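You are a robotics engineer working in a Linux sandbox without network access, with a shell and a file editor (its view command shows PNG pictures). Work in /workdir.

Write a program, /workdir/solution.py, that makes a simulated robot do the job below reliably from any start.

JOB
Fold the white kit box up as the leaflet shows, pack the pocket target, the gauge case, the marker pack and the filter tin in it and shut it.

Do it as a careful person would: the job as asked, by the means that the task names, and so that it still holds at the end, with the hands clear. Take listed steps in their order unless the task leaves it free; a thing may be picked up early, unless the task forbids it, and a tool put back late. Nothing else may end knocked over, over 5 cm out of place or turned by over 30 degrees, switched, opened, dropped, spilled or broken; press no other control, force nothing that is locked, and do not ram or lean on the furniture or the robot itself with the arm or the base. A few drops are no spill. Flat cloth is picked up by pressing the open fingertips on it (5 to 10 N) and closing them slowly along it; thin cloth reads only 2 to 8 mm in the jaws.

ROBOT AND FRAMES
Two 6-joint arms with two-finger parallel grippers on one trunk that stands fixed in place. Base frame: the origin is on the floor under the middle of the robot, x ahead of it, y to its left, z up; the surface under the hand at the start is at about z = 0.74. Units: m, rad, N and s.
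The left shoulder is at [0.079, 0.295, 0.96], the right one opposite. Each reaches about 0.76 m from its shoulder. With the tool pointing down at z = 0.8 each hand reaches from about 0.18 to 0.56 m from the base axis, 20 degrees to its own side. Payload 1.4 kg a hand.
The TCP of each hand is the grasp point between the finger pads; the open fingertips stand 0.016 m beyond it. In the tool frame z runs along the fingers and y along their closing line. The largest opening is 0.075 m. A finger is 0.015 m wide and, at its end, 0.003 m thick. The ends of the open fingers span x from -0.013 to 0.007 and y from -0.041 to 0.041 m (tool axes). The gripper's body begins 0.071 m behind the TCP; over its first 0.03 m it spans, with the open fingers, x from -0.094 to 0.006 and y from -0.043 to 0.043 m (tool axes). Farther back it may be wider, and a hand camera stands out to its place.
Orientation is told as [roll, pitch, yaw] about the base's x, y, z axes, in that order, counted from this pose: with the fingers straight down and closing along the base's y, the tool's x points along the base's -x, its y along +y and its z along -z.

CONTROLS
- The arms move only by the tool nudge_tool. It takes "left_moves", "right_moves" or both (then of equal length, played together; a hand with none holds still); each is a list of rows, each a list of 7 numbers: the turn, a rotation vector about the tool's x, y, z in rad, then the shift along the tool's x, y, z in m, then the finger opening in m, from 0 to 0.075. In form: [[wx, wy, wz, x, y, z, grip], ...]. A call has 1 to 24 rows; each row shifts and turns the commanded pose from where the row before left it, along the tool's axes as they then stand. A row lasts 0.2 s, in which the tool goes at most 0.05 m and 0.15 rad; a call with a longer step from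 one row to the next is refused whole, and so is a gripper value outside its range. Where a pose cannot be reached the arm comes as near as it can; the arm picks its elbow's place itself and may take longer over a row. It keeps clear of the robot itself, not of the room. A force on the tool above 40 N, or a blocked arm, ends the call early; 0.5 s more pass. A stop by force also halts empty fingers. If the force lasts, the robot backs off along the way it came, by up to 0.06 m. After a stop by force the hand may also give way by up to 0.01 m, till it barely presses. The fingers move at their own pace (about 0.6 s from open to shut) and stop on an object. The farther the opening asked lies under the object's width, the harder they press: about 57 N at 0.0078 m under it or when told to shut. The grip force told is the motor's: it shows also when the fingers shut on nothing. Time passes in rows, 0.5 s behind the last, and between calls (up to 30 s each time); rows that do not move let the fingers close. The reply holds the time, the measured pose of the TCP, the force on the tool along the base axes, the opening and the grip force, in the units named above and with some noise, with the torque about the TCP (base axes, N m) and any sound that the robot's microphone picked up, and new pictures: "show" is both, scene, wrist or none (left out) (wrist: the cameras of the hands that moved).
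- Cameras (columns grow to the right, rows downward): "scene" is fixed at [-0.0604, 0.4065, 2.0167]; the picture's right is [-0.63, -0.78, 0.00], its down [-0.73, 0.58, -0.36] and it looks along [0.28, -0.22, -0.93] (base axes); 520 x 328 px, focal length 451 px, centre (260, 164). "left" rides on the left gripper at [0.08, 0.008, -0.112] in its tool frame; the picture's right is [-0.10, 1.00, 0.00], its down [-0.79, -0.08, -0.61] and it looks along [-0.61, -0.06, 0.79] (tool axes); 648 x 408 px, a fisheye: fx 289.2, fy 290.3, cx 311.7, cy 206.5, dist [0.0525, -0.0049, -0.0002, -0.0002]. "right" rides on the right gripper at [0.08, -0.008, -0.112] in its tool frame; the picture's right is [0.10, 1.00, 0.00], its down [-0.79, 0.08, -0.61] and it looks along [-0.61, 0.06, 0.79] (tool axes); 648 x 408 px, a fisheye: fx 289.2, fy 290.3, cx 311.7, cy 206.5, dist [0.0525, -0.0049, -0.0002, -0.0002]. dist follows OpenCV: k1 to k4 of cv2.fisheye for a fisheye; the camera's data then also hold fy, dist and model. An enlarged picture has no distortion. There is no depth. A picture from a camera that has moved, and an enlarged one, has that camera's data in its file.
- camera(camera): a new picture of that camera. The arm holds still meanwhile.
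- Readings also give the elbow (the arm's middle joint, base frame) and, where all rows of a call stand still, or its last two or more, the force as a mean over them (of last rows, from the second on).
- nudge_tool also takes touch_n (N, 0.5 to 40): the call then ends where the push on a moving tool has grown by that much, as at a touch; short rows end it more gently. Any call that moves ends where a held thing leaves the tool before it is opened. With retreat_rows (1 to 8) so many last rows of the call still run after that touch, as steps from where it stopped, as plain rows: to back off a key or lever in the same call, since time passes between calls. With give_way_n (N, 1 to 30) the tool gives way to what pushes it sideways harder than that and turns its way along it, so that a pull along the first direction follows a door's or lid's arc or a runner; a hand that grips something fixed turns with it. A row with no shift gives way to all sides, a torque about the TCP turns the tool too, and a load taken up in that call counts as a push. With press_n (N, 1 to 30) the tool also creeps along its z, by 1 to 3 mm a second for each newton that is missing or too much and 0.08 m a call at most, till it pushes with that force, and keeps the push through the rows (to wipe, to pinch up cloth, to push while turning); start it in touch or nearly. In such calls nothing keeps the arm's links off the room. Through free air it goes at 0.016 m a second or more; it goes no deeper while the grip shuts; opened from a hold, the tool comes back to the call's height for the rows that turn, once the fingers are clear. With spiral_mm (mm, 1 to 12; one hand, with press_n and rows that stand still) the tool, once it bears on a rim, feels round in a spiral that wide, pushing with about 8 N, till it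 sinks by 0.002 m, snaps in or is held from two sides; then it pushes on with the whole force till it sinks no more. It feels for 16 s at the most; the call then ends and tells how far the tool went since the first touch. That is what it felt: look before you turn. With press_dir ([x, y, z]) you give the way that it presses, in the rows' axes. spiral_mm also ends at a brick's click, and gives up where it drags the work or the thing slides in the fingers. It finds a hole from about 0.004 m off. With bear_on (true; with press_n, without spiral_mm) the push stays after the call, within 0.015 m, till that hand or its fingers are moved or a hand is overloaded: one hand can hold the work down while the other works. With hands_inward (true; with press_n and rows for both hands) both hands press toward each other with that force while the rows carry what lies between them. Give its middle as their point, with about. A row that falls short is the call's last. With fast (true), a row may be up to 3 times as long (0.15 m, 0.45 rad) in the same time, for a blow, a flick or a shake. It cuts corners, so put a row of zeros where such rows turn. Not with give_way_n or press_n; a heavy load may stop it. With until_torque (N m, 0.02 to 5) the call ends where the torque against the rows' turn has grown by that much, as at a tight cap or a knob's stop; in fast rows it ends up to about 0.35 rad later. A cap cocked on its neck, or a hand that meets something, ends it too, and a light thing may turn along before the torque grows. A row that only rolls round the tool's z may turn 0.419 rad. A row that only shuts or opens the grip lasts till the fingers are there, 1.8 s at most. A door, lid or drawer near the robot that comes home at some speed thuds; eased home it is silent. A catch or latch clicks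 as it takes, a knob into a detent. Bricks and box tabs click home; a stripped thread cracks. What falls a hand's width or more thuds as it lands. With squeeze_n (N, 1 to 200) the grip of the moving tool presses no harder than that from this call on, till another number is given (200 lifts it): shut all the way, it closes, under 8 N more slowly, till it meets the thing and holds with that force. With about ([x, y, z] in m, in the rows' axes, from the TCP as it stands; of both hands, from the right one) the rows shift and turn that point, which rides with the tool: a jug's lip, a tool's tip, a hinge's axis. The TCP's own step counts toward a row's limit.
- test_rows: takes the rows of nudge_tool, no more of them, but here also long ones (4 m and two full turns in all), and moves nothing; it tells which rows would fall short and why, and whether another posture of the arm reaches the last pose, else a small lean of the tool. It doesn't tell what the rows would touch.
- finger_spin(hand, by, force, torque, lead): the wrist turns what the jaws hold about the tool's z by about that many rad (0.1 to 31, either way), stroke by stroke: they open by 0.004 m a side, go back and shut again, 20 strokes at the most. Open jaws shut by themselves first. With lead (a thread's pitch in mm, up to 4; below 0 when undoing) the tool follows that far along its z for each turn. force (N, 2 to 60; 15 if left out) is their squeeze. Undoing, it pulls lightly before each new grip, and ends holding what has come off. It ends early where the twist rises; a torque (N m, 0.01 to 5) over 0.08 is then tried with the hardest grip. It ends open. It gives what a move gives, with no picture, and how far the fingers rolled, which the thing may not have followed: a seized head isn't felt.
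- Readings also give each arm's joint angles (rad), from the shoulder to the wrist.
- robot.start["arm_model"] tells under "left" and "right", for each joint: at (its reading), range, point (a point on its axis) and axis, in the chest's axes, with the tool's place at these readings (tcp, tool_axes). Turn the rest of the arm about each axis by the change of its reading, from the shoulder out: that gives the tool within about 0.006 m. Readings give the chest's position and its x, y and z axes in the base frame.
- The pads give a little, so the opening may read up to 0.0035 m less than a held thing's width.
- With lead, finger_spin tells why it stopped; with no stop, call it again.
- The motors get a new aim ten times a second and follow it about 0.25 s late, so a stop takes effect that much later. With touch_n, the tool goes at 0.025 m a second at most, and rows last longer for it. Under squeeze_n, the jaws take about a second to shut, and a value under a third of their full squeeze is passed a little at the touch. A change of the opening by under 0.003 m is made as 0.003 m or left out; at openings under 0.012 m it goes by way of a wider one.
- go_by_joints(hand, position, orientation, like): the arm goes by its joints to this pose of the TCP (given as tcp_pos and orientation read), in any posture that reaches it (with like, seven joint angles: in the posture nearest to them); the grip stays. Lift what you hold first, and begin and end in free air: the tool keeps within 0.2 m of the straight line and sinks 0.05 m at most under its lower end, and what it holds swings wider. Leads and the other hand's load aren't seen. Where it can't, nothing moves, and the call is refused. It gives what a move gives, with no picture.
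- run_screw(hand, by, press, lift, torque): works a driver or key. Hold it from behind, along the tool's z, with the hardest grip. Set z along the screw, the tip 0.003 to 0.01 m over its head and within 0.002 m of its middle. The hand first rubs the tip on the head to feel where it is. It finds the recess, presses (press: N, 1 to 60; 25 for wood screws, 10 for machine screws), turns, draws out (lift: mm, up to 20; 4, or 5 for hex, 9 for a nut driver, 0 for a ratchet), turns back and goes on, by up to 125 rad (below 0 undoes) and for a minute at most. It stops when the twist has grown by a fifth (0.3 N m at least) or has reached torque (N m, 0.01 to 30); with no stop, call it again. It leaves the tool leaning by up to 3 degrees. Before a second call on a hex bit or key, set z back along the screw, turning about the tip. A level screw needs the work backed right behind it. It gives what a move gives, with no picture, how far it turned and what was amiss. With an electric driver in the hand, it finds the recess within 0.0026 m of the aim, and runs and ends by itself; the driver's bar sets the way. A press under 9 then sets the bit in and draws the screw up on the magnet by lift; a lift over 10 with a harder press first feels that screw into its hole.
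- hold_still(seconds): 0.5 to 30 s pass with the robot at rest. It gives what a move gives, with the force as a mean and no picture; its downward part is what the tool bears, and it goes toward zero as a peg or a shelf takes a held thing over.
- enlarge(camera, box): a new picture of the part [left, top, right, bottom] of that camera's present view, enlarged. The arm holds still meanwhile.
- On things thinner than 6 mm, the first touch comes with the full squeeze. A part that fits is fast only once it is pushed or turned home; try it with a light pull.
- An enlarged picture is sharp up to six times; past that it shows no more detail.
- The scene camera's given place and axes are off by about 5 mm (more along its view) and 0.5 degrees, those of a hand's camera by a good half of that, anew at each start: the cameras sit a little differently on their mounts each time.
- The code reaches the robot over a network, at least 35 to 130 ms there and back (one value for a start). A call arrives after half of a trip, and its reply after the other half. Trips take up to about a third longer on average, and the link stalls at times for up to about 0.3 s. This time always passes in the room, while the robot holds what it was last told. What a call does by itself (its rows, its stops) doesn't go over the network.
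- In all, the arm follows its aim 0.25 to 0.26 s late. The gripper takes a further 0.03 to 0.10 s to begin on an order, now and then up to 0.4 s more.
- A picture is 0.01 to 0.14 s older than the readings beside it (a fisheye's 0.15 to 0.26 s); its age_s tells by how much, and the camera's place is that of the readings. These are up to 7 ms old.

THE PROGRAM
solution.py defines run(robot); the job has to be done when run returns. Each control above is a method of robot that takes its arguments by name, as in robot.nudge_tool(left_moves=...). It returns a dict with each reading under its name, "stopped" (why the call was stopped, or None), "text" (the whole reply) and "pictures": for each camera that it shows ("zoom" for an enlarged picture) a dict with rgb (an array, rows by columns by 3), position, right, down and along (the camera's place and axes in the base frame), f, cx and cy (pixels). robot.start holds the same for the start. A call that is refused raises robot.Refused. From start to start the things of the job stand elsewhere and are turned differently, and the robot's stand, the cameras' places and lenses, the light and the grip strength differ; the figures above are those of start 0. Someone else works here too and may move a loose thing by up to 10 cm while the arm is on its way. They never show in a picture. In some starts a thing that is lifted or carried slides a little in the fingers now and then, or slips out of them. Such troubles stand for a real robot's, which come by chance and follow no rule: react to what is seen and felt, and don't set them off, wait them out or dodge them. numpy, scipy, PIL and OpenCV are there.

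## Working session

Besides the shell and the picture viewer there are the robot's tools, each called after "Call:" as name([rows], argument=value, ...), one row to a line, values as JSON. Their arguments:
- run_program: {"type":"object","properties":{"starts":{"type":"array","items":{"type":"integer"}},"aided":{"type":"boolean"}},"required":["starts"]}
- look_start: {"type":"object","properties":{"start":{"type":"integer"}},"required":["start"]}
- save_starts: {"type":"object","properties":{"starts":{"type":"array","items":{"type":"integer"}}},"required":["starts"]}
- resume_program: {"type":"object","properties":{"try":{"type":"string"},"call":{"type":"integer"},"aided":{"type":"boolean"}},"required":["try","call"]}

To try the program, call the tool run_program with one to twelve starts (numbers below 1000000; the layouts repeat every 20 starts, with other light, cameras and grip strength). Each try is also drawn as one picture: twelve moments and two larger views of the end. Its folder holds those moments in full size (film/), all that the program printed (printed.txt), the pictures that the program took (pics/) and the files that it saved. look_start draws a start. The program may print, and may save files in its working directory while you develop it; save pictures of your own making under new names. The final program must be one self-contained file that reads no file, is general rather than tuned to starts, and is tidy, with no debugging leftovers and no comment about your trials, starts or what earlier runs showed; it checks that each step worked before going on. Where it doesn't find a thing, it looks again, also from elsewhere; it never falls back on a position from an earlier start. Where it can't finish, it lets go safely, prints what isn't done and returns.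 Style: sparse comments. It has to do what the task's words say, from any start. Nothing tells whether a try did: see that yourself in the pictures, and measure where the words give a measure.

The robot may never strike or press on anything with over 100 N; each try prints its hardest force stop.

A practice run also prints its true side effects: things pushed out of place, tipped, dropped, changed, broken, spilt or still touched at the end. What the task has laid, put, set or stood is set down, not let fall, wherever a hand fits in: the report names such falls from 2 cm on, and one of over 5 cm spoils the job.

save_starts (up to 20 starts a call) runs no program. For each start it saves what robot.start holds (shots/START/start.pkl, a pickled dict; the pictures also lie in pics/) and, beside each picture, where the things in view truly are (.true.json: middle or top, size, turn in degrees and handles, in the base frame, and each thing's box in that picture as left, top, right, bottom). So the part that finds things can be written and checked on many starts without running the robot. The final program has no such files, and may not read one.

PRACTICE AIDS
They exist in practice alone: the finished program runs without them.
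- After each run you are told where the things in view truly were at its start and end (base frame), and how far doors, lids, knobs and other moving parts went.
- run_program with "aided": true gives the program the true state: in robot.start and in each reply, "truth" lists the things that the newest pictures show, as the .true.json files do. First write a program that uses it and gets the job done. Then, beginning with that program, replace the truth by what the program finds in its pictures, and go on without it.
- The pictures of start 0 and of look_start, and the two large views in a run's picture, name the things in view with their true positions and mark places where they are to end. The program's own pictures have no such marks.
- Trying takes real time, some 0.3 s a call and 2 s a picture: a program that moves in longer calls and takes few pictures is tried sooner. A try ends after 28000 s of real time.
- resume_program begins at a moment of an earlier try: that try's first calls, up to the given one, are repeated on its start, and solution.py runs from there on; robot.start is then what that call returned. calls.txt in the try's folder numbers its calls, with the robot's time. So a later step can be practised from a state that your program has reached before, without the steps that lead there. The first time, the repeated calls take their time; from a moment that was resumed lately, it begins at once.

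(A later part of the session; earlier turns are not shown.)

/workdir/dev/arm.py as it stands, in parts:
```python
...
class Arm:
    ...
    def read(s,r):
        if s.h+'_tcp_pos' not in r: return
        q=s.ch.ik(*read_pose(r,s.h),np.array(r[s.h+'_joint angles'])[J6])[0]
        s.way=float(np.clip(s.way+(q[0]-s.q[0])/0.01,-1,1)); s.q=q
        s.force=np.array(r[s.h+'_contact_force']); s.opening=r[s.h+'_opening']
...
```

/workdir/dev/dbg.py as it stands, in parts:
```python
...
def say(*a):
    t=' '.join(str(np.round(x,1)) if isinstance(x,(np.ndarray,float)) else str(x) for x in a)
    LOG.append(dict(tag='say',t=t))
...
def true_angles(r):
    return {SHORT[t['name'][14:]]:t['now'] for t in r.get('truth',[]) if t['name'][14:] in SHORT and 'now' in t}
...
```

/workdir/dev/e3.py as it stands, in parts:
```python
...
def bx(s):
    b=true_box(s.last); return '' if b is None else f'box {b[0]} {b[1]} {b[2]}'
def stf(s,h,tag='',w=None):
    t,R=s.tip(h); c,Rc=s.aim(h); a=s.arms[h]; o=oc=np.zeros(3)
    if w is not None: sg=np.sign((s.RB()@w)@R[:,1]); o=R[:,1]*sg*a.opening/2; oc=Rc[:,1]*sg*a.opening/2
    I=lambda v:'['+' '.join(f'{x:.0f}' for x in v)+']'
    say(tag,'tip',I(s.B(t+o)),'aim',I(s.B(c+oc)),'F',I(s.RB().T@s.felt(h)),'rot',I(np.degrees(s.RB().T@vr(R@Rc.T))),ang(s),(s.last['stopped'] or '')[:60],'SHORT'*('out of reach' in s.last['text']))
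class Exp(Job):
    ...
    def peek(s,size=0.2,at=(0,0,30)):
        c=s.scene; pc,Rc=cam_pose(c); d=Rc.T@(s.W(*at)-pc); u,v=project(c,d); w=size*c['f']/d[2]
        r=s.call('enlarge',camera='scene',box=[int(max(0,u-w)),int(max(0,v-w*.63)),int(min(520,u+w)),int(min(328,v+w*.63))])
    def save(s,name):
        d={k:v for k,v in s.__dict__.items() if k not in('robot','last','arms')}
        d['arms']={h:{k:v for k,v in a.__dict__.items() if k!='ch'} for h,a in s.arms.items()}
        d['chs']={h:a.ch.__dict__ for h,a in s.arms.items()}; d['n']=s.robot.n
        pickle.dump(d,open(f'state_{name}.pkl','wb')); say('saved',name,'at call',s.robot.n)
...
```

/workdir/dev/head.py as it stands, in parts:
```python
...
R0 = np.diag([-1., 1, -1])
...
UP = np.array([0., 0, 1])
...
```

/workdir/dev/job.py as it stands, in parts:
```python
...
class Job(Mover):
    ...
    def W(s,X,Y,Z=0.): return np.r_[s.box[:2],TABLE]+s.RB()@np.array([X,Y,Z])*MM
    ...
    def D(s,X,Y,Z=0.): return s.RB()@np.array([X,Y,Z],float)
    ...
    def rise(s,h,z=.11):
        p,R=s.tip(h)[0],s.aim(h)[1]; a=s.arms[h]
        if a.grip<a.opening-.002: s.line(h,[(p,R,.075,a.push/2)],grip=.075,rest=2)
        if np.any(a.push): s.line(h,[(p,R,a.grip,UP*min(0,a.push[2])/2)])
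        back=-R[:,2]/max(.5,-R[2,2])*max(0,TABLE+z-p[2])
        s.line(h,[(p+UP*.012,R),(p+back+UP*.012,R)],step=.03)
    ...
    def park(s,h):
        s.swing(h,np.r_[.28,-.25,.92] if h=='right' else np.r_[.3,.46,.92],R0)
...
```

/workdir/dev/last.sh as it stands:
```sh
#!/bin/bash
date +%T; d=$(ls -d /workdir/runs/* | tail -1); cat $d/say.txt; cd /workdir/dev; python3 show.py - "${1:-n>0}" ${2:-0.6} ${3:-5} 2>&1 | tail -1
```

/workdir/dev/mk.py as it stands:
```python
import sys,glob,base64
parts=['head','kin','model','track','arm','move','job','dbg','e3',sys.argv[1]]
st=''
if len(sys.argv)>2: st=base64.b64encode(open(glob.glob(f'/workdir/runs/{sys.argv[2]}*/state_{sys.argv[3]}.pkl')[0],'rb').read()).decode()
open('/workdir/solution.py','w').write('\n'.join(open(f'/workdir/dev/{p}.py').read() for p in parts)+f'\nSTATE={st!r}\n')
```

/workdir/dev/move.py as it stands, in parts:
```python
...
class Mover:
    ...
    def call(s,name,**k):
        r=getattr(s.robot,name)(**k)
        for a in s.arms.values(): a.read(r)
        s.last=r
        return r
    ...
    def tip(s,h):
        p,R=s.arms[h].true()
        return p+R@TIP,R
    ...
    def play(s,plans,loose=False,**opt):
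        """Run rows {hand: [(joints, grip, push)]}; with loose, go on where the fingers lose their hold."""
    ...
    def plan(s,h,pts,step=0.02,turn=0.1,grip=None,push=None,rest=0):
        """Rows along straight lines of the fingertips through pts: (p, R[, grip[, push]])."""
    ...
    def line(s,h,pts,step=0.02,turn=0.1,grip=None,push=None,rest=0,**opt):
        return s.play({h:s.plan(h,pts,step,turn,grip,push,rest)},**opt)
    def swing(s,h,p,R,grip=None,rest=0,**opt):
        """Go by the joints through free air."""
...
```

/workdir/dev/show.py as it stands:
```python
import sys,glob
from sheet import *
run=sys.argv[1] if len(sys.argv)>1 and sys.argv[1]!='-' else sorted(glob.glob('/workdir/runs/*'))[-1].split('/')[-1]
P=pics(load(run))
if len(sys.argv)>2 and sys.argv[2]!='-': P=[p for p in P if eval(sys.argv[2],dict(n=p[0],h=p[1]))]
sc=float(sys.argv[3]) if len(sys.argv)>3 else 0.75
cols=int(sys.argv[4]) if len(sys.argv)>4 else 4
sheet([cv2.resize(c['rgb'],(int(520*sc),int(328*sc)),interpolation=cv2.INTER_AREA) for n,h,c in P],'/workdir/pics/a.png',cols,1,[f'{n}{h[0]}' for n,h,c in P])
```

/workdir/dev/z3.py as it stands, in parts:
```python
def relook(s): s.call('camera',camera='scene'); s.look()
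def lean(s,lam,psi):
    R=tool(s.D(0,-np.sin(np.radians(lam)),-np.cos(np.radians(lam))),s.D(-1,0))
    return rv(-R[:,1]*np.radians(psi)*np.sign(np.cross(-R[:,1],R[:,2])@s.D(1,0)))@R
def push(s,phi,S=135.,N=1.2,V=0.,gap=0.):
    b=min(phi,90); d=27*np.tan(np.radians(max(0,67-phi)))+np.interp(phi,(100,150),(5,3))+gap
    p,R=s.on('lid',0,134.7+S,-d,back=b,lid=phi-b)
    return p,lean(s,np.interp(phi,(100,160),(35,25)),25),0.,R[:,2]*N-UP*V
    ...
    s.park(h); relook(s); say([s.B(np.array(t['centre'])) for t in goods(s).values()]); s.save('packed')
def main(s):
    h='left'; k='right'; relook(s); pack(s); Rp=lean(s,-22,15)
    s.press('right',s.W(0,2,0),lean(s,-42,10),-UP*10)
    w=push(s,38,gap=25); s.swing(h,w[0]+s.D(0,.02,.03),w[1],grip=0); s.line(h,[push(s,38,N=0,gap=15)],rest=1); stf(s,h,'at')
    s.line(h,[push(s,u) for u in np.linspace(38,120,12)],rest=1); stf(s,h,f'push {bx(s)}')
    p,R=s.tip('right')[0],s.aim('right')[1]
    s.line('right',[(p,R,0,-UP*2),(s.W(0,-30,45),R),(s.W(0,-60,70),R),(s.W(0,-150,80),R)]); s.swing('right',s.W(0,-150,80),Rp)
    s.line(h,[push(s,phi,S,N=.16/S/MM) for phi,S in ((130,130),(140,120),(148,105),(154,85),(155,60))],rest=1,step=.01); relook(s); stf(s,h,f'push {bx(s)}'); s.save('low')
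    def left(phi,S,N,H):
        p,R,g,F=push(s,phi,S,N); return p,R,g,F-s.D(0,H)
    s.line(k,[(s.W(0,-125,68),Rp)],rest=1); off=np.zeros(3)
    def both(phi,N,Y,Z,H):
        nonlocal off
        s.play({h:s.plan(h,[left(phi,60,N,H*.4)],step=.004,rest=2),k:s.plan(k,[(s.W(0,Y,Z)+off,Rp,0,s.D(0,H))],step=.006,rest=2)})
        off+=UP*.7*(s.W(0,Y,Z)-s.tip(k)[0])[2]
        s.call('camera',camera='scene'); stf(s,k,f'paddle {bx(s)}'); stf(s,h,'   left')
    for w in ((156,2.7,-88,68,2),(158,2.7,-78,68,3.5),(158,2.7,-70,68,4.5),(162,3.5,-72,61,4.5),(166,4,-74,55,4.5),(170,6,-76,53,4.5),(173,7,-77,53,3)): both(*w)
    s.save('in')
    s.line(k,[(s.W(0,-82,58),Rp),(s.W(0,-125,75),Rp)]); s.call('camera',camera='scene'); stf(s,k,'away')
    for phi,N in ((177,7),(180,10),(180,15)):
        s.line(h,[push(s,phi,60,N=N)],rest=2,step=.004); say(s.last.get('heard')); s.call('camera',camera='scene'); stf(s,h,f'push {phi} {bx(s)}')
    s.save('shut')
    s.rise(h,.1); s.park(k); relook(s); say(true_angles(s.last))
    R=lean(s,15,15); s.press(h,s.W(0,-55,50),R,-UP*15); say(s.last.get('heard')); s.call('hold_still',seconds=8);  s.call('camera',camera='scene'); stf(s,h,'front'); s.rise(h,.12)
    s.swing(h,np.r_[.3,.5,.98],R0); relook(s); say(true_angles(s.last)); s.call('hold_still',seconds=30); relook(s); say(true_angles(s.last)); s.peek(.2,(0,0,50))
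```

```bash
cd /workdir/dev; python3 - <<'EOF'
s=open('z3.py').read()
a=s.index("def main")
s=s[:a]+'''def main(s):
    h='left'; k='right'; relook(s); Rp=lean(s,-30,15); S=110
    def left(phi,N,H):
        p,R,g,F=push(s,phi,S,N); return p,R,g,F-s.D(0,H)
    s.line(h,[push(s,157,60,2.7),left(157,1.5,0),left(160,1.5,0)],rest=1,step=.006); s.call('camera',camera='scene'); stf(s,h,'110')
    s.line(k,[(s.W(0,-120,86),Rp)],rest=1); off=np.zeros(3); lo=np.zeros(3)
    def both(phi,N,Y,Z,H,n=1):
        nonlocal off,lo
        for i in range(n):
            w=left(phi,N,H*.35)
            s.play({h:s.plan(h,[(w[0]+lo,*w[1:])],step=.004,rest=1),k:s.plan(k,[(s.W(0,Y,Z)+off,Rp,0,s.D(0,H))],step=.006,rest=1)})
            e=s.W(0,Y,Z)-s.tip(k)[0]; off+=e*np.r_[.8,.8,.6]; el=(w[0]-s.tip(h)[0])[2]; lo+=UP*.6*el
            s.call('camera',camera='scene'); stf(s,k,f'paddle {bx(s)}'); stf(s,h,'   left')
            if np.linalg.norm(e)<.003: break
    for w in ((160,1.5,-94,82,1),(160,2,-84,78,3),(160,2.5,-76,75,4.5),(160,2.5,-71,74,5,5),(164,2.5,-73,63,5,3),(168,2.5,-75,53,5,3),(173,5,-78,53,4)): both(*w)
    s.save('in')
    s.line(k,[(s.W(0,-82,58),Rp),(s.W(0,-125,75),Rp)]); s.call('camera',camera='scene'); stf(s,k,'away')
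    for phi,N in ((177,5),(180,8),(180,15)):
        s.line(h,[push(s,phi,S,N=N)],rest=2,step=.004); say(s.last.get('heard')); s.call('camera',camera='scene'); stf(s,h,f'push {phi} {bx(s)}')
    s.save('shut')
    s.rise(h,.1); s.park(k); relook(s); say(true_angles(s.last))
    s.swing(h,np.r_[.3,.5,.98],R0); s.call('hold_still',seconds=30); relook(s); say(true_angles(s.last)); s.peek(.2,(0,0,50))
'''
open('z3.py','w').write(s)
EOF
python3 mk.py z3 085 low
```

```text
(no output)
```

Call:
resume_program(try="085_start13", call=353, aided=true)

```text
start 13: the program ran to its end; ended at 772 s after 38 calls; force stops 0; side effects: none; picture: runs/086_start13/film.png
truly, at the start (base frame, m): white kit box middle [0.402, 0.173, 0.741], turned 176.0 degrees; pocket target middle [0.343, -0.234, 0.752], turned -90.0 degrees; white kit box inside top [0.402, 0.171, 0.743], turned 176.0 degrees; gauge case middle [0.343, -0.31, 0.754], turned -90.0 degrees; marker pack middle [0.447, -0.234, 0.753], turned -90.0 degrees; filter tin middle [0.447, -0.31, 0.753], turned -90.0 degrees; kit goods tray middle [0.395, -0.272, 0.746], turned -90.0 degrees; white kit box lid flap middle [0.377, -0.144, 0.741], turned to 0.0 degrees (shut 90.0, open 0.0); white kit box right back ear middle [0.278, 0.072, 0.741], turned to 0.0 degrees (shut 90.0, open 0.0); white kit box right lid wing middle [0.28, -0.038, 0.741], turned to 0.0 degrees (shut 90.0, open 0.0); white kit box right side middle [0.287, 0.182, 0.741], turned to 0.0 degrees (shut 90.0, open 0.0); white kit box back wall middle [0.393, 0.062, 0.741], turned to -0.0 degrees (shut 90.0, open 0.0); white kit box lid middle [0.385, -0.043, 0.741], turned to 0.0 degrees (shut 90.0, open 0.0);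 white kit box left lid wing middle [0.49, -0.054, 0.741], turned to 0.0 degrees (shut 90.0, open 0.0); white kit box right front ear middle [0.296, 0.294, 0.741], turned to -0.0 degrees (shut 90.0, open 0.0); white kit box left back ear middle [0.509, 0.054, 0.741], turned to 0.0 degrees (shut 90.0, open 0.0)
truly, at the end (base frame, m): white kit box middle [0.38, 0.053, 0.741], turned -2.0 degrees; pocket target middle [0.343, 0.087, 0.751], turned -92.0 degrees; white kit box inside top [0.38, 0.054, 0.743], turned -2.0 degrees; gauge case middle [0.335, 0.009, 0.753], turned -99.0 degrees; marker pack middle [0.429, 0.083, 0.752], turned -93.0 degrees; filter tin middle [0.424, 0.018, 0.752], turned -93.0 degrees; kit goods tray middle [0.395, -0.272, 0.746], turned -90.0 degrees; white kit box wall top middle [0.378, -0.031, 0.79], turned to 79.8 degrees (shut 90.0, open 0.0); white kit box front wall middle [0.378, -0.034, 0.766], turned to 89.5 degrees (shut 90.0, open 0.0); white kit box inner wall middle [0.378, -0.027, 0.767], turned to 99.2 degrees (shut 90.0, open 0.0); white kit box lid flap middle [0.378, -0.022, 0.763], turned to 85.0 degrees (shut 90.0, open 0.0); white kit box left side middle [0.289, 0.055, 0.766], turned to 89.6 degrees (shut 90.0, open 0.0); white kit box left lid wing middle [0.296, 0.06, 0.768], turned to 99.2 degrees (shut 90.0, open 0.0); white kit box lid middle [0.38, 0.06, 0.786], turned to 94.7 degrees (shut 90.0, open 0.0); white kit box right lid wing middle [0.464, 0.055, 0.768], turned to 100.9 degrees (shut 90.0, open 0.0); white kit box right side middle [0.472, 0.05, 0.766], turned to 89.6 degrees (shut 90.0, open 0.0)
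truly, parts that move: white kit box lid flap turns from 90 (shut) to 0 (open) degrees: 0 at the start, 0 to 101.6 on the way, 85 at the end; white kit box right back ear turns from 90 (shut) to 0 (open) degrees: 0 at the start, 0 to 90 on the way, 89.8 at the end; white kit box right lid wing turns from 90 (shut) to 0 (open) degrees: 0 at the start, 0 to 100.9 on the way, 100.9 at the end; white kit box right side turns from 90 (shut) to 0 (open) degrees: 0 at the start, 0 to 89.6 on the way, 89.6 at the end; white kit box back wall turns from 90 (shut) to 0 (open) degrees: -0 at the start, -0 to 90.5 on the way, 87.6 at the end; white kit box lid turns from 90 (shut) to 0 (open) degrees: 0 at the start, -0.3 to 94.7 on the way, 94.7 at the end; white kit box left lid wing turns from 90 (shut) to 0 (open) degrees: 0 at the start, 0 to 99.8 on the way, 99.2 at the end; white kit box right front ear turns from 90 (shut) to 0 (open) degrees: -0 at the start, -0 to -0 on the way, -0 at the end
```

```bash
cd /workdir/dev; ./last.sh "h=='zoom'" 1.3 2
```

```text
04:53:56
110 tip [-2 -10 83] aim [-0 -16 90] F [1 -2 -3] rot [1 2 1] lid=72.9  
paddle box [0.38, 0.05, 0.741] -2.0 0 tip [0 -93 83] aim [-0 -94 82] F [-0 0 -1] rot [1 -0 0] flap=52.8  
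   left tip [-2 -12 84] aim [-0 -16 90] F [1 -2 -3] rot [1 2 1]   
paddle box [0.38, 0.05, 0.741] -2.0 0 tip [0 -82 79] aim [-0 -85 77] F [0 2 -1] rot [1 -0 0] flap=73.8 lid=76.1 back=87.0  
   left tip [-2 -15 87] aim [-0 -16 94] F [0 -1 -1] rot [1 2 0]   
paddle box [0.38, 0.05, 0.741] -2.0 0 tip [1 -72 79] aim [-1 -79 73] F [-0 2 0] rot [2 -1 1] flap=93.5 lid=77.1 back=85.7  
   left tip [-3 -16 88] aim [-0 -16 96] F [-0 -1 -0] rot [1 2 0]   
paddle box [0.38, 0.052, 0.741] -2.0 0 tip [1 -70 75] aim [-1 -77 70] F [-0 3 -0] rot [2 -1 1] flap=98.6  
   left tip [-5 -19 90] aim [-0 -16 97] F [0 -1 0] rot [-0 2 -0]   
paddle box [0.38, 0.053, 0.741] -2.0 0 tip [1 -69 68] aim [-2 -80 58] F [-0 2 -0] rot [3 -1 1] flap=101.6 lid=79.6  
   left tip [-5 -22 84] aim [-0 -18 90] F [-0 -0 0] rot [-0 2 -0]   
paddle box [0.38, 0.053, 0.741] -2.0 0 tip [1 -70 66] aim [-3 -83 55] F [-0 2 -0] rot [3 -2 1] flap=99.3 lid=80.3 wingL=99.3  
   left tip [-5 -22 84] aim [-0 -18 90] F [0 -0 -0] rot [-0 2 -0]   
paddle box [0.38, 0.053, 0.741] -2.0 0 tip [0 -71 64] aim [-3 -86 53] F [-0 2 -0] rot [4 -2 1] flap=96.6  
   left tip [-5 -22 82] aim [-0 -18 89] F [0 -0 -0] rot [-0 2 -0]   
paddle box [0.38, 0.053, 0.741] -2.0 0 tip [-0 -73 53] aim [-3 -90 42] F [-1 1 1] rot [4 -2 1] flap=92.2 lid=84.5 back=86.6  
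   left tip [-6 -23 74] aim [-0 -20 82] F [0 -1 -1] rot [-0 2 -0]   
paddle box [0.38, 0.053, 0.741] -2.0 0 tip [1 -76 53] aim [-3 -95 42] F [-1 -1 1] rot [4 -2 2] flap=89.9 lid=88.3  
   left tip [-7 -23 63] aim [-0 -22 74] F [0 -1 -3] rot [0 3 -0]   
saved in at call 375
away tip [-2 -126 73] aim [-0 -125 75] F [-0 0 -0] rot [-0 0 0]   
None
push 177 box [0.38, 0.053, 0.741] -2.0 0 tip [-8 -19 49] aim [0 -23 58] F [1 -1 -5] rot [1 3 0] lid=94.7 flap=85.0 sideL=89.6 back=87.6  
None
push 180 box [0.38, 0.053, 0.741] -2.0 0 tip [-8 -20 47] aim [-0 -23 53] F [1 -1 -9] rot [1 2 0] lid=93.7 flap=86.3 back=88.7  
None
push 180 box [0.38, 0.053, 0.741] -2.0 0 tip [-10 -18 45] aim [-0 -23 53] F [1 -1 -16] rot [1 3 -0]   
saved shut at call 383
{'lid': 94.7, 'wingL': 99.2, 'sideL': 89.6, 'bearL': 89.4, 'top': 79.8, 'back': 87.6, 'flap': 85.0, 'inner': 99.2, 'front': 89.5, 'wingR': 100.9}
{'top': 79.8, 'front': 89.5, 'inner': 99.2, 'flap': 85.0, 'sideL': 89.6, 'wingL': 99.2, 'lid': 94.7, 'wingR': 100.9, 'sideR': 89.6}
```

```bash
cd /workdir/runs; for r in 056 062 064 069 070; do echo "== $r"; cut -c1-190 ${r}_start13/say.txt | head -48; done
```

```text
== 056
{'sideL': 24.7, 'fearL': -0.1, 'bearL': 0.0, 'front': -1.0, 'back': 0.2, 'top': -1.3, 'inner': 6.7, 'sideR': 17.1, 'fearR': 0.1, 'bearR': 0.2, 'wingR': 0.2, 'flap': 0.0, 'roll': 5.4}
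at 68.0 tip [123 -20 12] aim [123 -20 12] F [-1 1 -2] rot [-0 -0 -0]   
in 0.0143 24.3 tip [127 -21 8] aim [124 -20 8] F [-4 2 -11] rot [-0 -1 0] sideR=18.0 front=0.2  
up 0.0065 tip [106 -22 36] aim [91 -20 35] F [-1 1 -5] rot [-0 -3 0] sideR=67.1  
turned 0.0342 122.0 box [0.416, 0.157, 0.741] 174.0 0 tip [59 -21 34] aim [73 -20 31] F [-2 1 -11] rot [-0 3 0] sideR=119.8  
flat 0.25 0.0065 8.3 box [0.417, 0.157, 0.741] 174.0 0 tip [51 -22 24] aim [67 -20 26] F [-3 1 -9] rot [-1 4 0] sideR=135.6 fearR=-1.4 bearR=-1.5  
flat 0.50 0.0135 2.7 box [0.417, 0.157, 0.741] 174.0 0 tip [47 -21 21] aim [61 -20 21] F [-2 1 -13] rot [-1 3 0] sideR=138.8 fearR=-5.2 bearR=-5.3  
flat 0.75 0.0179 2.8 box [0.417, 0.157, 0.741] 174.0 0 tip [52 -22 15] aim [57 -20 17] F [-2 0 -15] rot [-1 1 0] sideR=139.8 fearR=-7.7 bearR=-7.9  
flat 1.00 0.0216 3.5 box [0.417, 0.157, 0.741] 174.0 0 tip [58 -25 10] aim [56 -20 18] F [-3 -0 -17] rot [-2 -0 0] sideR=137.8 fearR=-6.0 bearR=-6.3  
held tip [58 -25 10] aim [56 -20 18] F [-3 -0 -17] rot [-2 -0 0] bearR=-5.6  
off tip [90 -21 75] aim [89 -20 76] F [-0 0 0] rot [-0 -0 0] sideR=81.1 fearR=-1.1 bearR=-1.1  
at 90 tip [-115 -12 8] aim [-114 -10 8] F [-0 -0 -2] rot [-0 -0 -0]   
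   loose 4 6
in 0.0260 4.7 tip [-117 -12 13] aim [-118 -10 8] F [-1 -0 -7] rot [-1 -0 -0] sideL=39.0  
up 0.0029 tip [-96 -11 32] aim [-92 -10 35] F [-0 0 -0] rot [0 1 -0] sideL=88.6  
turned 0.0308 122.0 box [0.382, 0.321, 0.741] 178.0 0 tip [-66 -14 22] aim [-75 -10 28] F [6 1 -4] rot [1 -2 2] sideL=123.2  
flat 0.25 0.0075 8.1 box [0.382, 0.321, 0.741] 178.0 0 tip [-60 -14 17] aim [-69 -10 24] F [5 1 -7] rot [0 -2 1] sideL=134.0  
flat 0.50 0.0148 3.4 box [0.382, 0.321, 0.741] 178.0 0 tip [-59 -15 12] aim [-63 -10 19] F [6 2 -7] rot [-0 -1 1] sideL=137.2 fearL=-3.4 bearL=-3.4  
flat 0.75 0.0185 3.2 box [0.382, 0.321, 0.741] 178.0 0 tip [-60 -14 9] aim [-58 -10 15] F [5 2 -10] rot [-0 0 1] sideL=137.9 fearL=-4.6 bearL=-4.7  
flat 1.00 0.0229 3.1 box [0.382, 0.321, 0.741] 178.0 0 tip [-61 -12 7] aim [-58 -10 16] F [6 2 -11] rot [0 1 0]   
held tip [-61 -12 7] aim [-58 -10 16] F [6 2 -11] rot [0 1 0]   
off tip [-90 -10 69] aim [-89 -10 72] F [0 0 1] rot [0 -0 -0] sideL=79.1 fearL=-1.0 bearL=-1.0  
saved sides at call 95
resync left [-0.2 -0.6  2.2] [ 0.9  0.1 -0.4]
at tip [-98 -122 29] aim [-98 -122 32] F [-0 0 2] rot [0 -0 -0]   
in 0.0021 box [0.361, 0.32, 0.744] 178.0 0 tip [-97 -121 29] aim [-98 -122 33] F [-0 0 2] rot [0 -0 -0]   
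turned box [0.355, 0.321, 0.744] 179.0 2 tip [-70 -54 36] aim [-83 -47 36] F [-3 2 1] rot [-0 -2 -9] fearL=142.7 sideL=76.6  
off box [0.355, 0.321, 0.742] 179.0 0 tip [-66 -84 89] aim [-69 -85 90] F [-1 -0 2] rot [0 -0 0] fearL=76.3  
at tip [100 -124 32] aim [97 -122 33] F [-1 1 -1] rot [-0 -0 0]   
in 0.0021 box [0.355, 0.321, 0.743] 179.0 0 tip [99 -124 33] aim [98 -122 34] F [-0 1 -1] rot [-0 0 0] sideR=79.8  
turned box [0.355, 0.321, 0.744] 179.0 1 tip [83 -44 35] aim [82 -47 36] F [-0 -1 0] rot [1 -0 -0] flap=1.4 fearR=158.8 front=1.1  
off box [0.355, 0.321, 0.742] 179.0 0 tip [67 -83 90] aim [67 -85 89] F [-0 -0 -1] rot [0 -0 -0] flap=-0.0 fearR=83.6  
at tip [98 124 32] aim [98 122 32] F [-0 -0 -1] rot [0 0 -0]   
in 0.0018 box [0.355, 0.321, 0.742] 179.0 0 tip [98 124 33] aim [98 122 33] F [0 -0 0] rot [0 0 -0] bearR=-2.0  
turned box [0.355, 0.321, 0.742] 179.0 0 tip [82 47 36] aim [83 47 36] F [0 -0 0] rot [0 0 0] bearR=157.5  
off box [0.355, 0.321, 0.742] 179.0 0 tip [70 85 89] aim [68 85 90] F [-0 -0 0] rot [-0 -0 0] bearR=82.7  
at tip [-98 123 30] aim [-99 122 32] F [-0 -0 2] rot [-0 -0 -0]   
in 0.0021 box [0.355, 0.321, 0.742] 179.0 0 tip [-99 123 31] aim [-99 122 33] F [-0 -1 2] rot [-0 0 0] bearL=-0.1 sideL=77.7  
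turned box [0.355, 0.321, 0.742] 179.0 0 tip [-82 47 35] aim [-85 47 37] F [-1 -0 2] rot [-0 0 3] bearL=154.1 sideL=76.8  
off box [0.355, 0.321, 0.742] 179.0 0 tip [-70 85 90] aim [-72 85 91] F [-1 0 2] rot [-0 -0 -0] bearL=81.7  
saved ears at call 130
== 062
{'sideL': 79.1, 'fearL': -1.0, 'bearL': -1.0, 'front': 0.1, 'back': 0.0, 'top': -1.1, 'inner': 7.0, 'sideR': 80.5, 'fearR': -1.1, 'bearR': -1.1, 'wingR': 0.2, 'flap': 0.0, 'roll': 5.9} box [
resync left [-0.2 -0.6  2.6] [ 0.5 -0.  -0.4]
at tip [-100 -8 51] aim [-100 -10 52] F [-0 -0 1] rot [0 -0 0]   
on tip [-100 -9 50] aim [-98 -10 49] F [1 -0 -6] rot [0 0 -0] sideL=78.2  
over box [0.361, 0.32, 0.741] 178.0 0 tip [-54 -8 34] aim [-56 -10 33] F [-0 -0 -12] rot [0 -0 -0] sideL=140.0 fearL=-7.2 bearL=-7.3  
V 20 139 [-1.  -0.5 14.2] tip [-51 -8 30] aim [-56 -10 33] F [-0 -0 -17] rot [0 -1 -0] sideL=144.9 fearL=-18.3 bearL=-18.6  
V 26 145 [-0.3  0.3 19.9] tip [-48 -8 26] aim [-53 -10 29] F [-0 -0 -23] rot [0 -1 -0] sideL=150.3 fearL=-33.3 bearL=-33.7  
V 30 151 [ 0.8 -0.3 25.7] tip [-44 -8 16] aim [-51 -10 25] F [0 0 -26] rot [0 -2 -0] sideL=162.3 fearL=-73.8 bearL=-74.0  
V 30 164 [ 1.  -0.4 31.8] tip [-41 -8 13] aim [-47 -10 16] F [0 0 -31] rot [0 -2 -0] sideL=163.4 fearL=-78.8 bearL=-78.8  
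V 30 167 [ 1.1 -1.5 32.2] tip [-39 -8 11] aim [-46 -10 13] F [0 0 -32] rot [0 -2 -0]   
off box [0.361, 0.32, 0.741] 178.0 0 tip [-88 -7 87] aim [-90 -10 89] F [-0 -1 1] rot [1 -0 0] sideL=97.3 fearL=-44.1 bearL=-44.2  
at tip [99 -9 52] aim [99 -10 53] F [0 -0 1] rot [-0 0 -0]   
on tip [100 -9 49] aim [97 -10 49] F [-1 -0 -5] rot [-0 -0 -0] sideR=79.3  
over box [0.361, 0.321, 0.741] 178.0 0 tip [53 -10 33] aim [56 -10 33] F [0 -0 -10] rot [0 1 0] sideR=141.1 fearR=-8.6 bearR=-8.7  
V 20 141 [-0.7  0.2 16.3] tip [50 -10 28] aim [55 -10 32] F [0 -0 -16] rot [-0 1 0] sideR=147.6 fearR=-25.0 bearR=-25.3  
V 26 148 [-0.9 -1.2 21.1] tip [47 -10 23] aim [52 -10 28] F [0 -0 -22] rot [-0 1 0] sideR=154.8 fearR=-48.7 bearR=-49.1  
V 30 155 [-2.   0.5 25.4] tip [45 -10 16] aim [49 -10 22] F [0 -0 -25] rot [-0 1 0] sideR=163.0 fearR=-78.8 bearR=-78.8  
V 30 164 [-2.3 -0.6 29.8] tip [46 -10 14] aim [47 -10 16] F [-0 -0 -28] rot [0 0 0]   
V 30 166 [-3.2 -0.9 32. ] tip [46 -10 13] aim [46 -10 14] F [0 -0 -30] rot [0 0 -0]   
off box [0.361, 0.321, 0.741] 178.0 0 tip [91 -9 90] aim [90 -10 89] F [-0 -0 -1] rot [0 -0 -0] sideR=97.6 fearR=-44.5 bearR=-44.6  
saved sides at call 118
== 064
{'sideL': 97.2, 'fearL': -44.1, 'bearL': -44.2, 'front': 0.2, 'back': 0.1, 'top': -1.0, 'inner': 7.0, 'sideR': 97.6, 'fearR': -44.5, 'bearR': -44.6, 'wingR': 0.2, 'flap': 0.0, 'roll': 6.0} b
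at 0 tip [-113 -111 35] aim [-114 -111 36] F [-0 0 0] rot [-0 -0 -0]   
in 0.0021 box [0.361, 0.32, 0.742] 178.0 0 tip [-93 -122 34] aim [-91 -122 34] F [0 0 0] rot [-1 0 -0] fearL=-0.8 sideL=89.9  
turned box [0.361, 0.321, 0.742] 178.0 0 tip [-73 -50 33] aim [-72 -49 34] F [0 0 1] rot [-0 0 0] fearL=149.7 sideL=91.0  
off box [0.361, 0.321, 0.742] 178.0 0 tip [-51 -87 83] aim [-53 -88 84] F [-0 -0 2] rot [0 -0 0] fearL=78.3  
at -44.5 tip [114 -112 36] aim [113 -111 36] F [-0 0 0] rot [-0 -0 -0]   
in 0.0021 box [0.361, 0.321, 0.742] 178.0 1 tip [118 -111 36] aim [119 -111 34] F [-0 0 -2] rot [0 -0 0] sideR=92.5  
turned box [0.361, 0.32, 0.745] 178.0 2 tip [72 -47 34] aim [72 -49 34] F [0 -1 -0] rot [0 0 -0] flap=1.9 fearR=150.5 sideR=88.5 front=2.3 lid=-1.0  
off box [0.361, 0.321, 0.742] 178.0 0 tip [54 -85 85] aim [53 -88 84] F [-0 -1 -1] rot [0 -1 -0] flap=-0.0 fearR=78.8 lid=-0.2 front=1.1  
saved ears at call 137
lever roll 6.1 open 57.5 56.8 44.2 53.5 grip 8.3 5.3 [-1.7 10.8 11.1] inner=34.7 top=12.6 front=0.3 fearL=71.5
26.9 inner=26.1 top=0.8 fearL=69.5 box [0.361, 0.321, 0.742] 178.0 0
saved roll at call 148
at 68.0 tip [16 -169 17] aim [15 -169 18] F [-0 -0 1] rot [0 -0 -0]   
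   loose 4 6
in 0.0094 0.2 tip [9 -175 22] aim [15 -169 14] F [1 0 -3] rot [-2 2 1] inner=28.2  
up 0.0070 tip [8 -157 37] aim [15 -139 36] F [0 2 -2] rot [-4 1 0] inner=55.7 top=8.8  
front 0 box [0.362, 0.32, 0.741] 178.0 0 tip [9 -132 40] aim [15 -133 39] F [1 3 -3] rot [-1 1 0] inner=89.3 top=10.6  
front 15 box [0.361, 0.32, 0.742] 178.0 0 tip [10 -120 45] aim [15 -122 50] F [1 6 1] rot [0 2 -0] inner=96.4 front=9.2  
front 35 box [0.361, 0.32, 0.747] 178.0 4 tip [11 -107 57] aim [15 -105 60] F [2 8 1] rot [-1 1 -1] inner=104.1 front=14.9 fearL=70.4 sideL=87.1  
front 60 box [0.36, 0.32, 0.742] 178.0 0 tip [12 -82 64] aim [15 -82 69] F [2 6 -2] rot [-0 1 -1] inner=84.4 top=8.1 front=54.3 fearR=83.7 fearL=83.2 sideR=84.6 sideL=83.9  
front 88 box [0.36, 0.32, 0.741] 178.0 0 tip [12 -57 72] aim [15 -58 74] F [1 5 -3] rot [-0 1 -1] inner=61.6 top=4.2 front=82.5 fearR=88.5 fearL=88.4  
off tip [17 -116 124] aim [15 -117 127] F [-0 1 3] rot [-0 -0 -0] inner=54.2 top=1.4 front=40.9 fearR=80.3 fearL=79.5  
{'sideL': 90.8, 'fearL': 79.5, 'bearL': -44.1, 'front': 40.9, 'back': 0.1, 'top': 1.4, 'inner': 54.2, 'sideR': 84.6, 'fearR': 80.3, 'bearR': -44.5, 'wingR': 0.4, 'flap': -0.1, 'roll': 55.6, 
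saved front at call 161
resync left [ 0.6 -0.6  2.4] [-1.4 -0.6 -1.1]
at tip [-0 -161 67] aim [0 -161 68] F [0 0 -1] rot [0 -0 -0]   
roll (48.9, 63.6) tip [0 -110 79] aim [-0 -111 80] F [0 1 -1] rot [1 -0 -0] inner=59.5 front=51.8 fearL=82.3 fearR=82.8  
roll (70, 67.6) tip [0 -80 77] aim [0 -79 81] F [0 2 -2] rot [0 -0 0] inner=69.1 top=3.6 front=70.5 fearL=86.2 fearR=86.5  
roll (86, 77.6) tip [-1 -58 61] aim [0 -54 71] F [0 1 -3] rot [-1 0 -0] top=6.3 inner=85.0 front=85.6 fearL=88.9 fearR=88.9  
roll (88, 90) tip [-1 -61 48] aim [0 -50 61] F [-0 -0 -4] rot [-3 0 -0] top=9.1 inner=104.8 front=84.0  
roll (88, 110) tip [-0 -64 35] aim [0 -50 48] F [-0 -1 -5] rot [-3 0 -0] top=10.3 front=89.2 inner=125.8 sideL=86.4 sideR=86.4  
roll (88, 130) tip [-1 -65 27] aim [0 -55 36] F [-0 -3 -6] rot [-2 0 -0] top=13.0 inner=131.0 front=90.4 fearL=89.9 fearR=89.9  
roll (88, 145) tip [-1 -66 25] aim [0 -59 27] F [-0 -5 -7] rot [-1 0 0] top=16.3  
saved down at call 171
clamp 0.0302 1.8 False box [0.36, 0.32, 0.741] 178.0 0 tip [1 -75 18] aim [0 -83 26] F [0 -1 -3] rot [2 -0 0] top=14.5 sideR=87.3 sideL=87.3  
   loose 3 4
clamp 0.0221 1.1 False box [0.36, 0.32, 0.741] 178.0 0 tip [1 -79 16] aim [0 -83 25] F [0 -1 -1] rot [1 -0 0] inner=125.8 top=32.6 sideR=88.0 sideL=88.0  
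   loose 3 4
clamp 0.0122 7.0 False box [0.36, 0.32, 0.742] 178.0 0 tip [1 -83 16] aim [0 -83 24] F [-0 0 -1] rot [0 -0 0] inner=123.1 top=50.1  
clamp 0.0083 54.1 False box [0.36, 0.319, 0.743] 178.0 1 tip [1 -84 15] aim [0 -83 23] F [-0 0 -0] rot [0 0 0] top=56.4  
clamp 0.0083 53.9 False box [0.36, 0.319, 0.743] 178.0 1 tip [2 -84 14] aim [0 -83 23] F [-0 0 -9] rot [0 -0 0] inner=122.0 top=57.2  
saved clamp at call 178
off tip [3 -78 68] aim [0 -83 73] F [-0 -1 3] rot [1 -1 -0] front=87.8 inner=110.6 flap=7.9 top=39.8 lid=1.9  
{'sideL': 88.5, 'fearL': 89.4, 'bearL': -44.1, 'front': 87.8, 'back': 0.1, 'top': 39.8, 'inner': 110.6, 'sideR': 88.5, 'fearR': 89.4, 'bearR': -44.5, 'wingR': 0.4, 'flap': 7.9, 'roll': 150.3
resync left [ 0.2 -1.1  1.6] [-2.9 -6.3 -2.9]
== 069
resync left [ 0.7 -0.5  2.5] [-1.3 -0.5 -1. ]
at tip [55 -161 68] aim [55 -161 68] F [-0 0 -0] rot [-0 -0 0]   
roll (48.9, 63.6) tip [56 -111 79] aim [55 -111 80] F [0 1 -1] rot [0 -0 0] inner=60.5 fearR=82.5 front=50.2 fearL=81.9  
roll (70, 67.6) tip [55 -80 77] aim [55 -79 81] F [0 2 -2] rot [0 -0 0] fearR=86.2 inner=69.5 top=3.6 front=68.7 fearL=85.9  
roll (86, 77.6) tip [55 -59 63] aim [55 -54 71] F [-0 1 -3] rot [-1 0 -0] fearR=88.4 top=6.1 inner=83.8 front=82.6 fearL=88.4  
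roll (88, 90) tip [55 -62 51] aim [55 -50 61] F [-0 -0 -4] rot [-3 0 -0] top=8.8 inner=102.9 front=80.2  
roll (88, 110) tip [55 -62 38] aim [55 -50 48] F [-0 -2 -4] rot [-3 0 -0] fearR=89.2 top=10.1 inner=120.4 front=85.8 sideR=87.7 fearL=89.2  
roll (88, 130) tip [55 -67 26] aim [55 -55 36] F [-0 -3 -4] rot [-3 0 -0] front=90.3 inner=138.1 sideR=89.3  
roll (88, 145) tip [55 -67 24] aim [55 -58 27] F [-0 -4 -5] rot [-2 0 0] fearR=89.9 top=13.1 fearL=89.9  
saved down at call 171
clamp 0.0299 1.1 False box [0.36, 0.32, 0.741] 178.0 0 tip [56 -77 18] aim [55 -83 26] F [0 -1 -3] rot [1 -0 0] inner=138.8 top=10.2  
clamp 0.0229 10.6 False box [0.36, 0.32, 0.742] 178.0 0 tip [56 -77 18] aim [55 -83 25] F [0 -1 -1] rot [2 0 0] inner=137.5 top=16.2  
clamp 0.0156 14.4 False box [0.36, 0.32, 0.741] 178.0 0 tip [56 -80 18] aim [55 -83 24] F [0 -0 -1] rot [1 0 0] inner=130.7 top=34.8 sideR=90.0  
clamp 0.0088 39.2 False box [0.36, 0.32, 0.742] 178.0 0 tip [56 -83 17] aim [55 -83 23] F [-0 0 -2] rot [0 -0 0] inner=125.1 top=52.7  
saved clamp at call 175
pitch 0 0.0122 2.8 False [ 0.2 -1.3  3.5] box [0.36, 0.32, 0.742] 178.0 0 tip [56 -82 18] aim [55 -83 18] F [-0 -0 0] rot [0 -0 0] inner=123.4 top=49.8  
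pitch 10 0.0122 3.0 False [-1.9  0.2  1.9] box [0.36, 0.32, 0.742] 178.0 0 tip [56 -81 18] aim [55 -83 18] F [-0 -1 1] rot [1 0 0]   
pitch 18 0.0122 3.5 False [-2.6  0.1  1.7] box [0.36, 0.32, 0.742] 178.0 0 tip [56 -81 19] aim [55 -83 18] F [0 -1 -0] rot [0 -0 0]   
pitch 22 0.0122 2.7 False [-2.  -1.1  2. ] box [0.36, 0.32, 0.742] 178.0 0 tip [56 -81 20] aim [55 -83 18] F [-0 -1 -0] rot [1 0 0]   
pitch 25 0.0122 3.0 False [-5.  -0.6  3.8] box [0.361, 0.32, 0.742] 178.0 0 tip [56 -81 23] aim [55 -83 18] F [-0 -1 -1] rot [1 0 0] top=48.9  
pitch 28 0.0122 2.5 False [-4.8 -1.4  7.6] box [0.361, 0.32, 0.742] 178.0 0 tip [57 -81 30] aim [55 -83 18] F [1 -1 -3] rot [1 -1 1] top=47.0  
pitch 31 0.0122 2.9 False [-6.  -1.8 10.7] box [0.361, 0.32, 0.742] 178.0 0 tip [58 -82 37] aim [55 -83 18] F [0 -1 -4] rot [1 -1 1] top=45.5 inner=121.8  
pitch 34 0.0122 2.9 False [-4.8 -0.3 13. ] box [0.361, 0.32, 0.742] 178.0 0 tip [59 -82 44] aim [55 -83 18] F [2 -1 -6] rot [1 -1 1] top=44.4 inner=116.7 front=89.1  
pitch 37 0.0122 2.4 False [-3.6  0.  14.7] box [0.361, 0.32, 0.742] 178.0 0 tip [59 -84 52] aim [55 -83 18] F [2 -0 -7] rot [0 -2 1] top=41.5 inner=105.5 front=87.4  
== 070
V 5 0.0107 6.2 False [ 0.1 -0.5  4.4] box [0.36, 0.32, 0.741] 178.0 0 tip [57 -82 18] aim [58 -83 17] F [3 -1 -6] rot [0 -0 0] inner=122.4  
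V 10 0.0107 5.8 False [3.7 0.1 9.1] box [0.36, 0.32, 0.741] 178.0 0 tip [58 -83 17] aim [58 -83 17] F [5 -0 -9] rot [-0 -1 0] top=54.5  
V 15 0.0104 5.3 False [ 0.6  0.3 14.4] box [0.36, 0.32, 0.741] 178.0 0 tip [59 -83 17] aim [58 -83 17] F [7 -0 -12] rot [-0 -1 0] inner=121.3 top=55.4  
V 20 0.0104 4.7 False [ 1.2 -0.2 18.5] box [0.36, 0.32, 0.742] 178.0 0 tip [61 -83 16] aim [58 -83 17] F [8 -0 -14] rot [-0 -1 0] top=56.2  
V 25 0.0104 4.1 False [ 2.3 -0.7 24.1] box [0.36, 0.32, 0.742] 178.0 0 tip [62 -83 15] aim [58 -83 17] F [10 -0 -17] rot [-1 -1 0] inner=110.4 top=68.5  
V 29 0.0130 0.2 True [ 1.2 -0.6 26.8] box [0.36, 0.32, 0.741] 178.0 0 tip [63 -84 12] aim [58 -83 17] F [12 -0 -19] rot [-1 -2 -0] inner=98.7 top=81.8  
V 29 0.0096 8.0 False [ 0.8 -0.9 26.2] box [0.36, 0.32, 0.742] 178.0 1 tip [64 -84 12] aim [58 -83 17] F [12 -0 -19] rot [-1 -2 -0] front=89.6  
saved press at call 183
off tip [58 -81 80] aim [58 -83 80] F [0 -0 -1] rot [0 -0 -0] top=81.0 inner=98.0  
```

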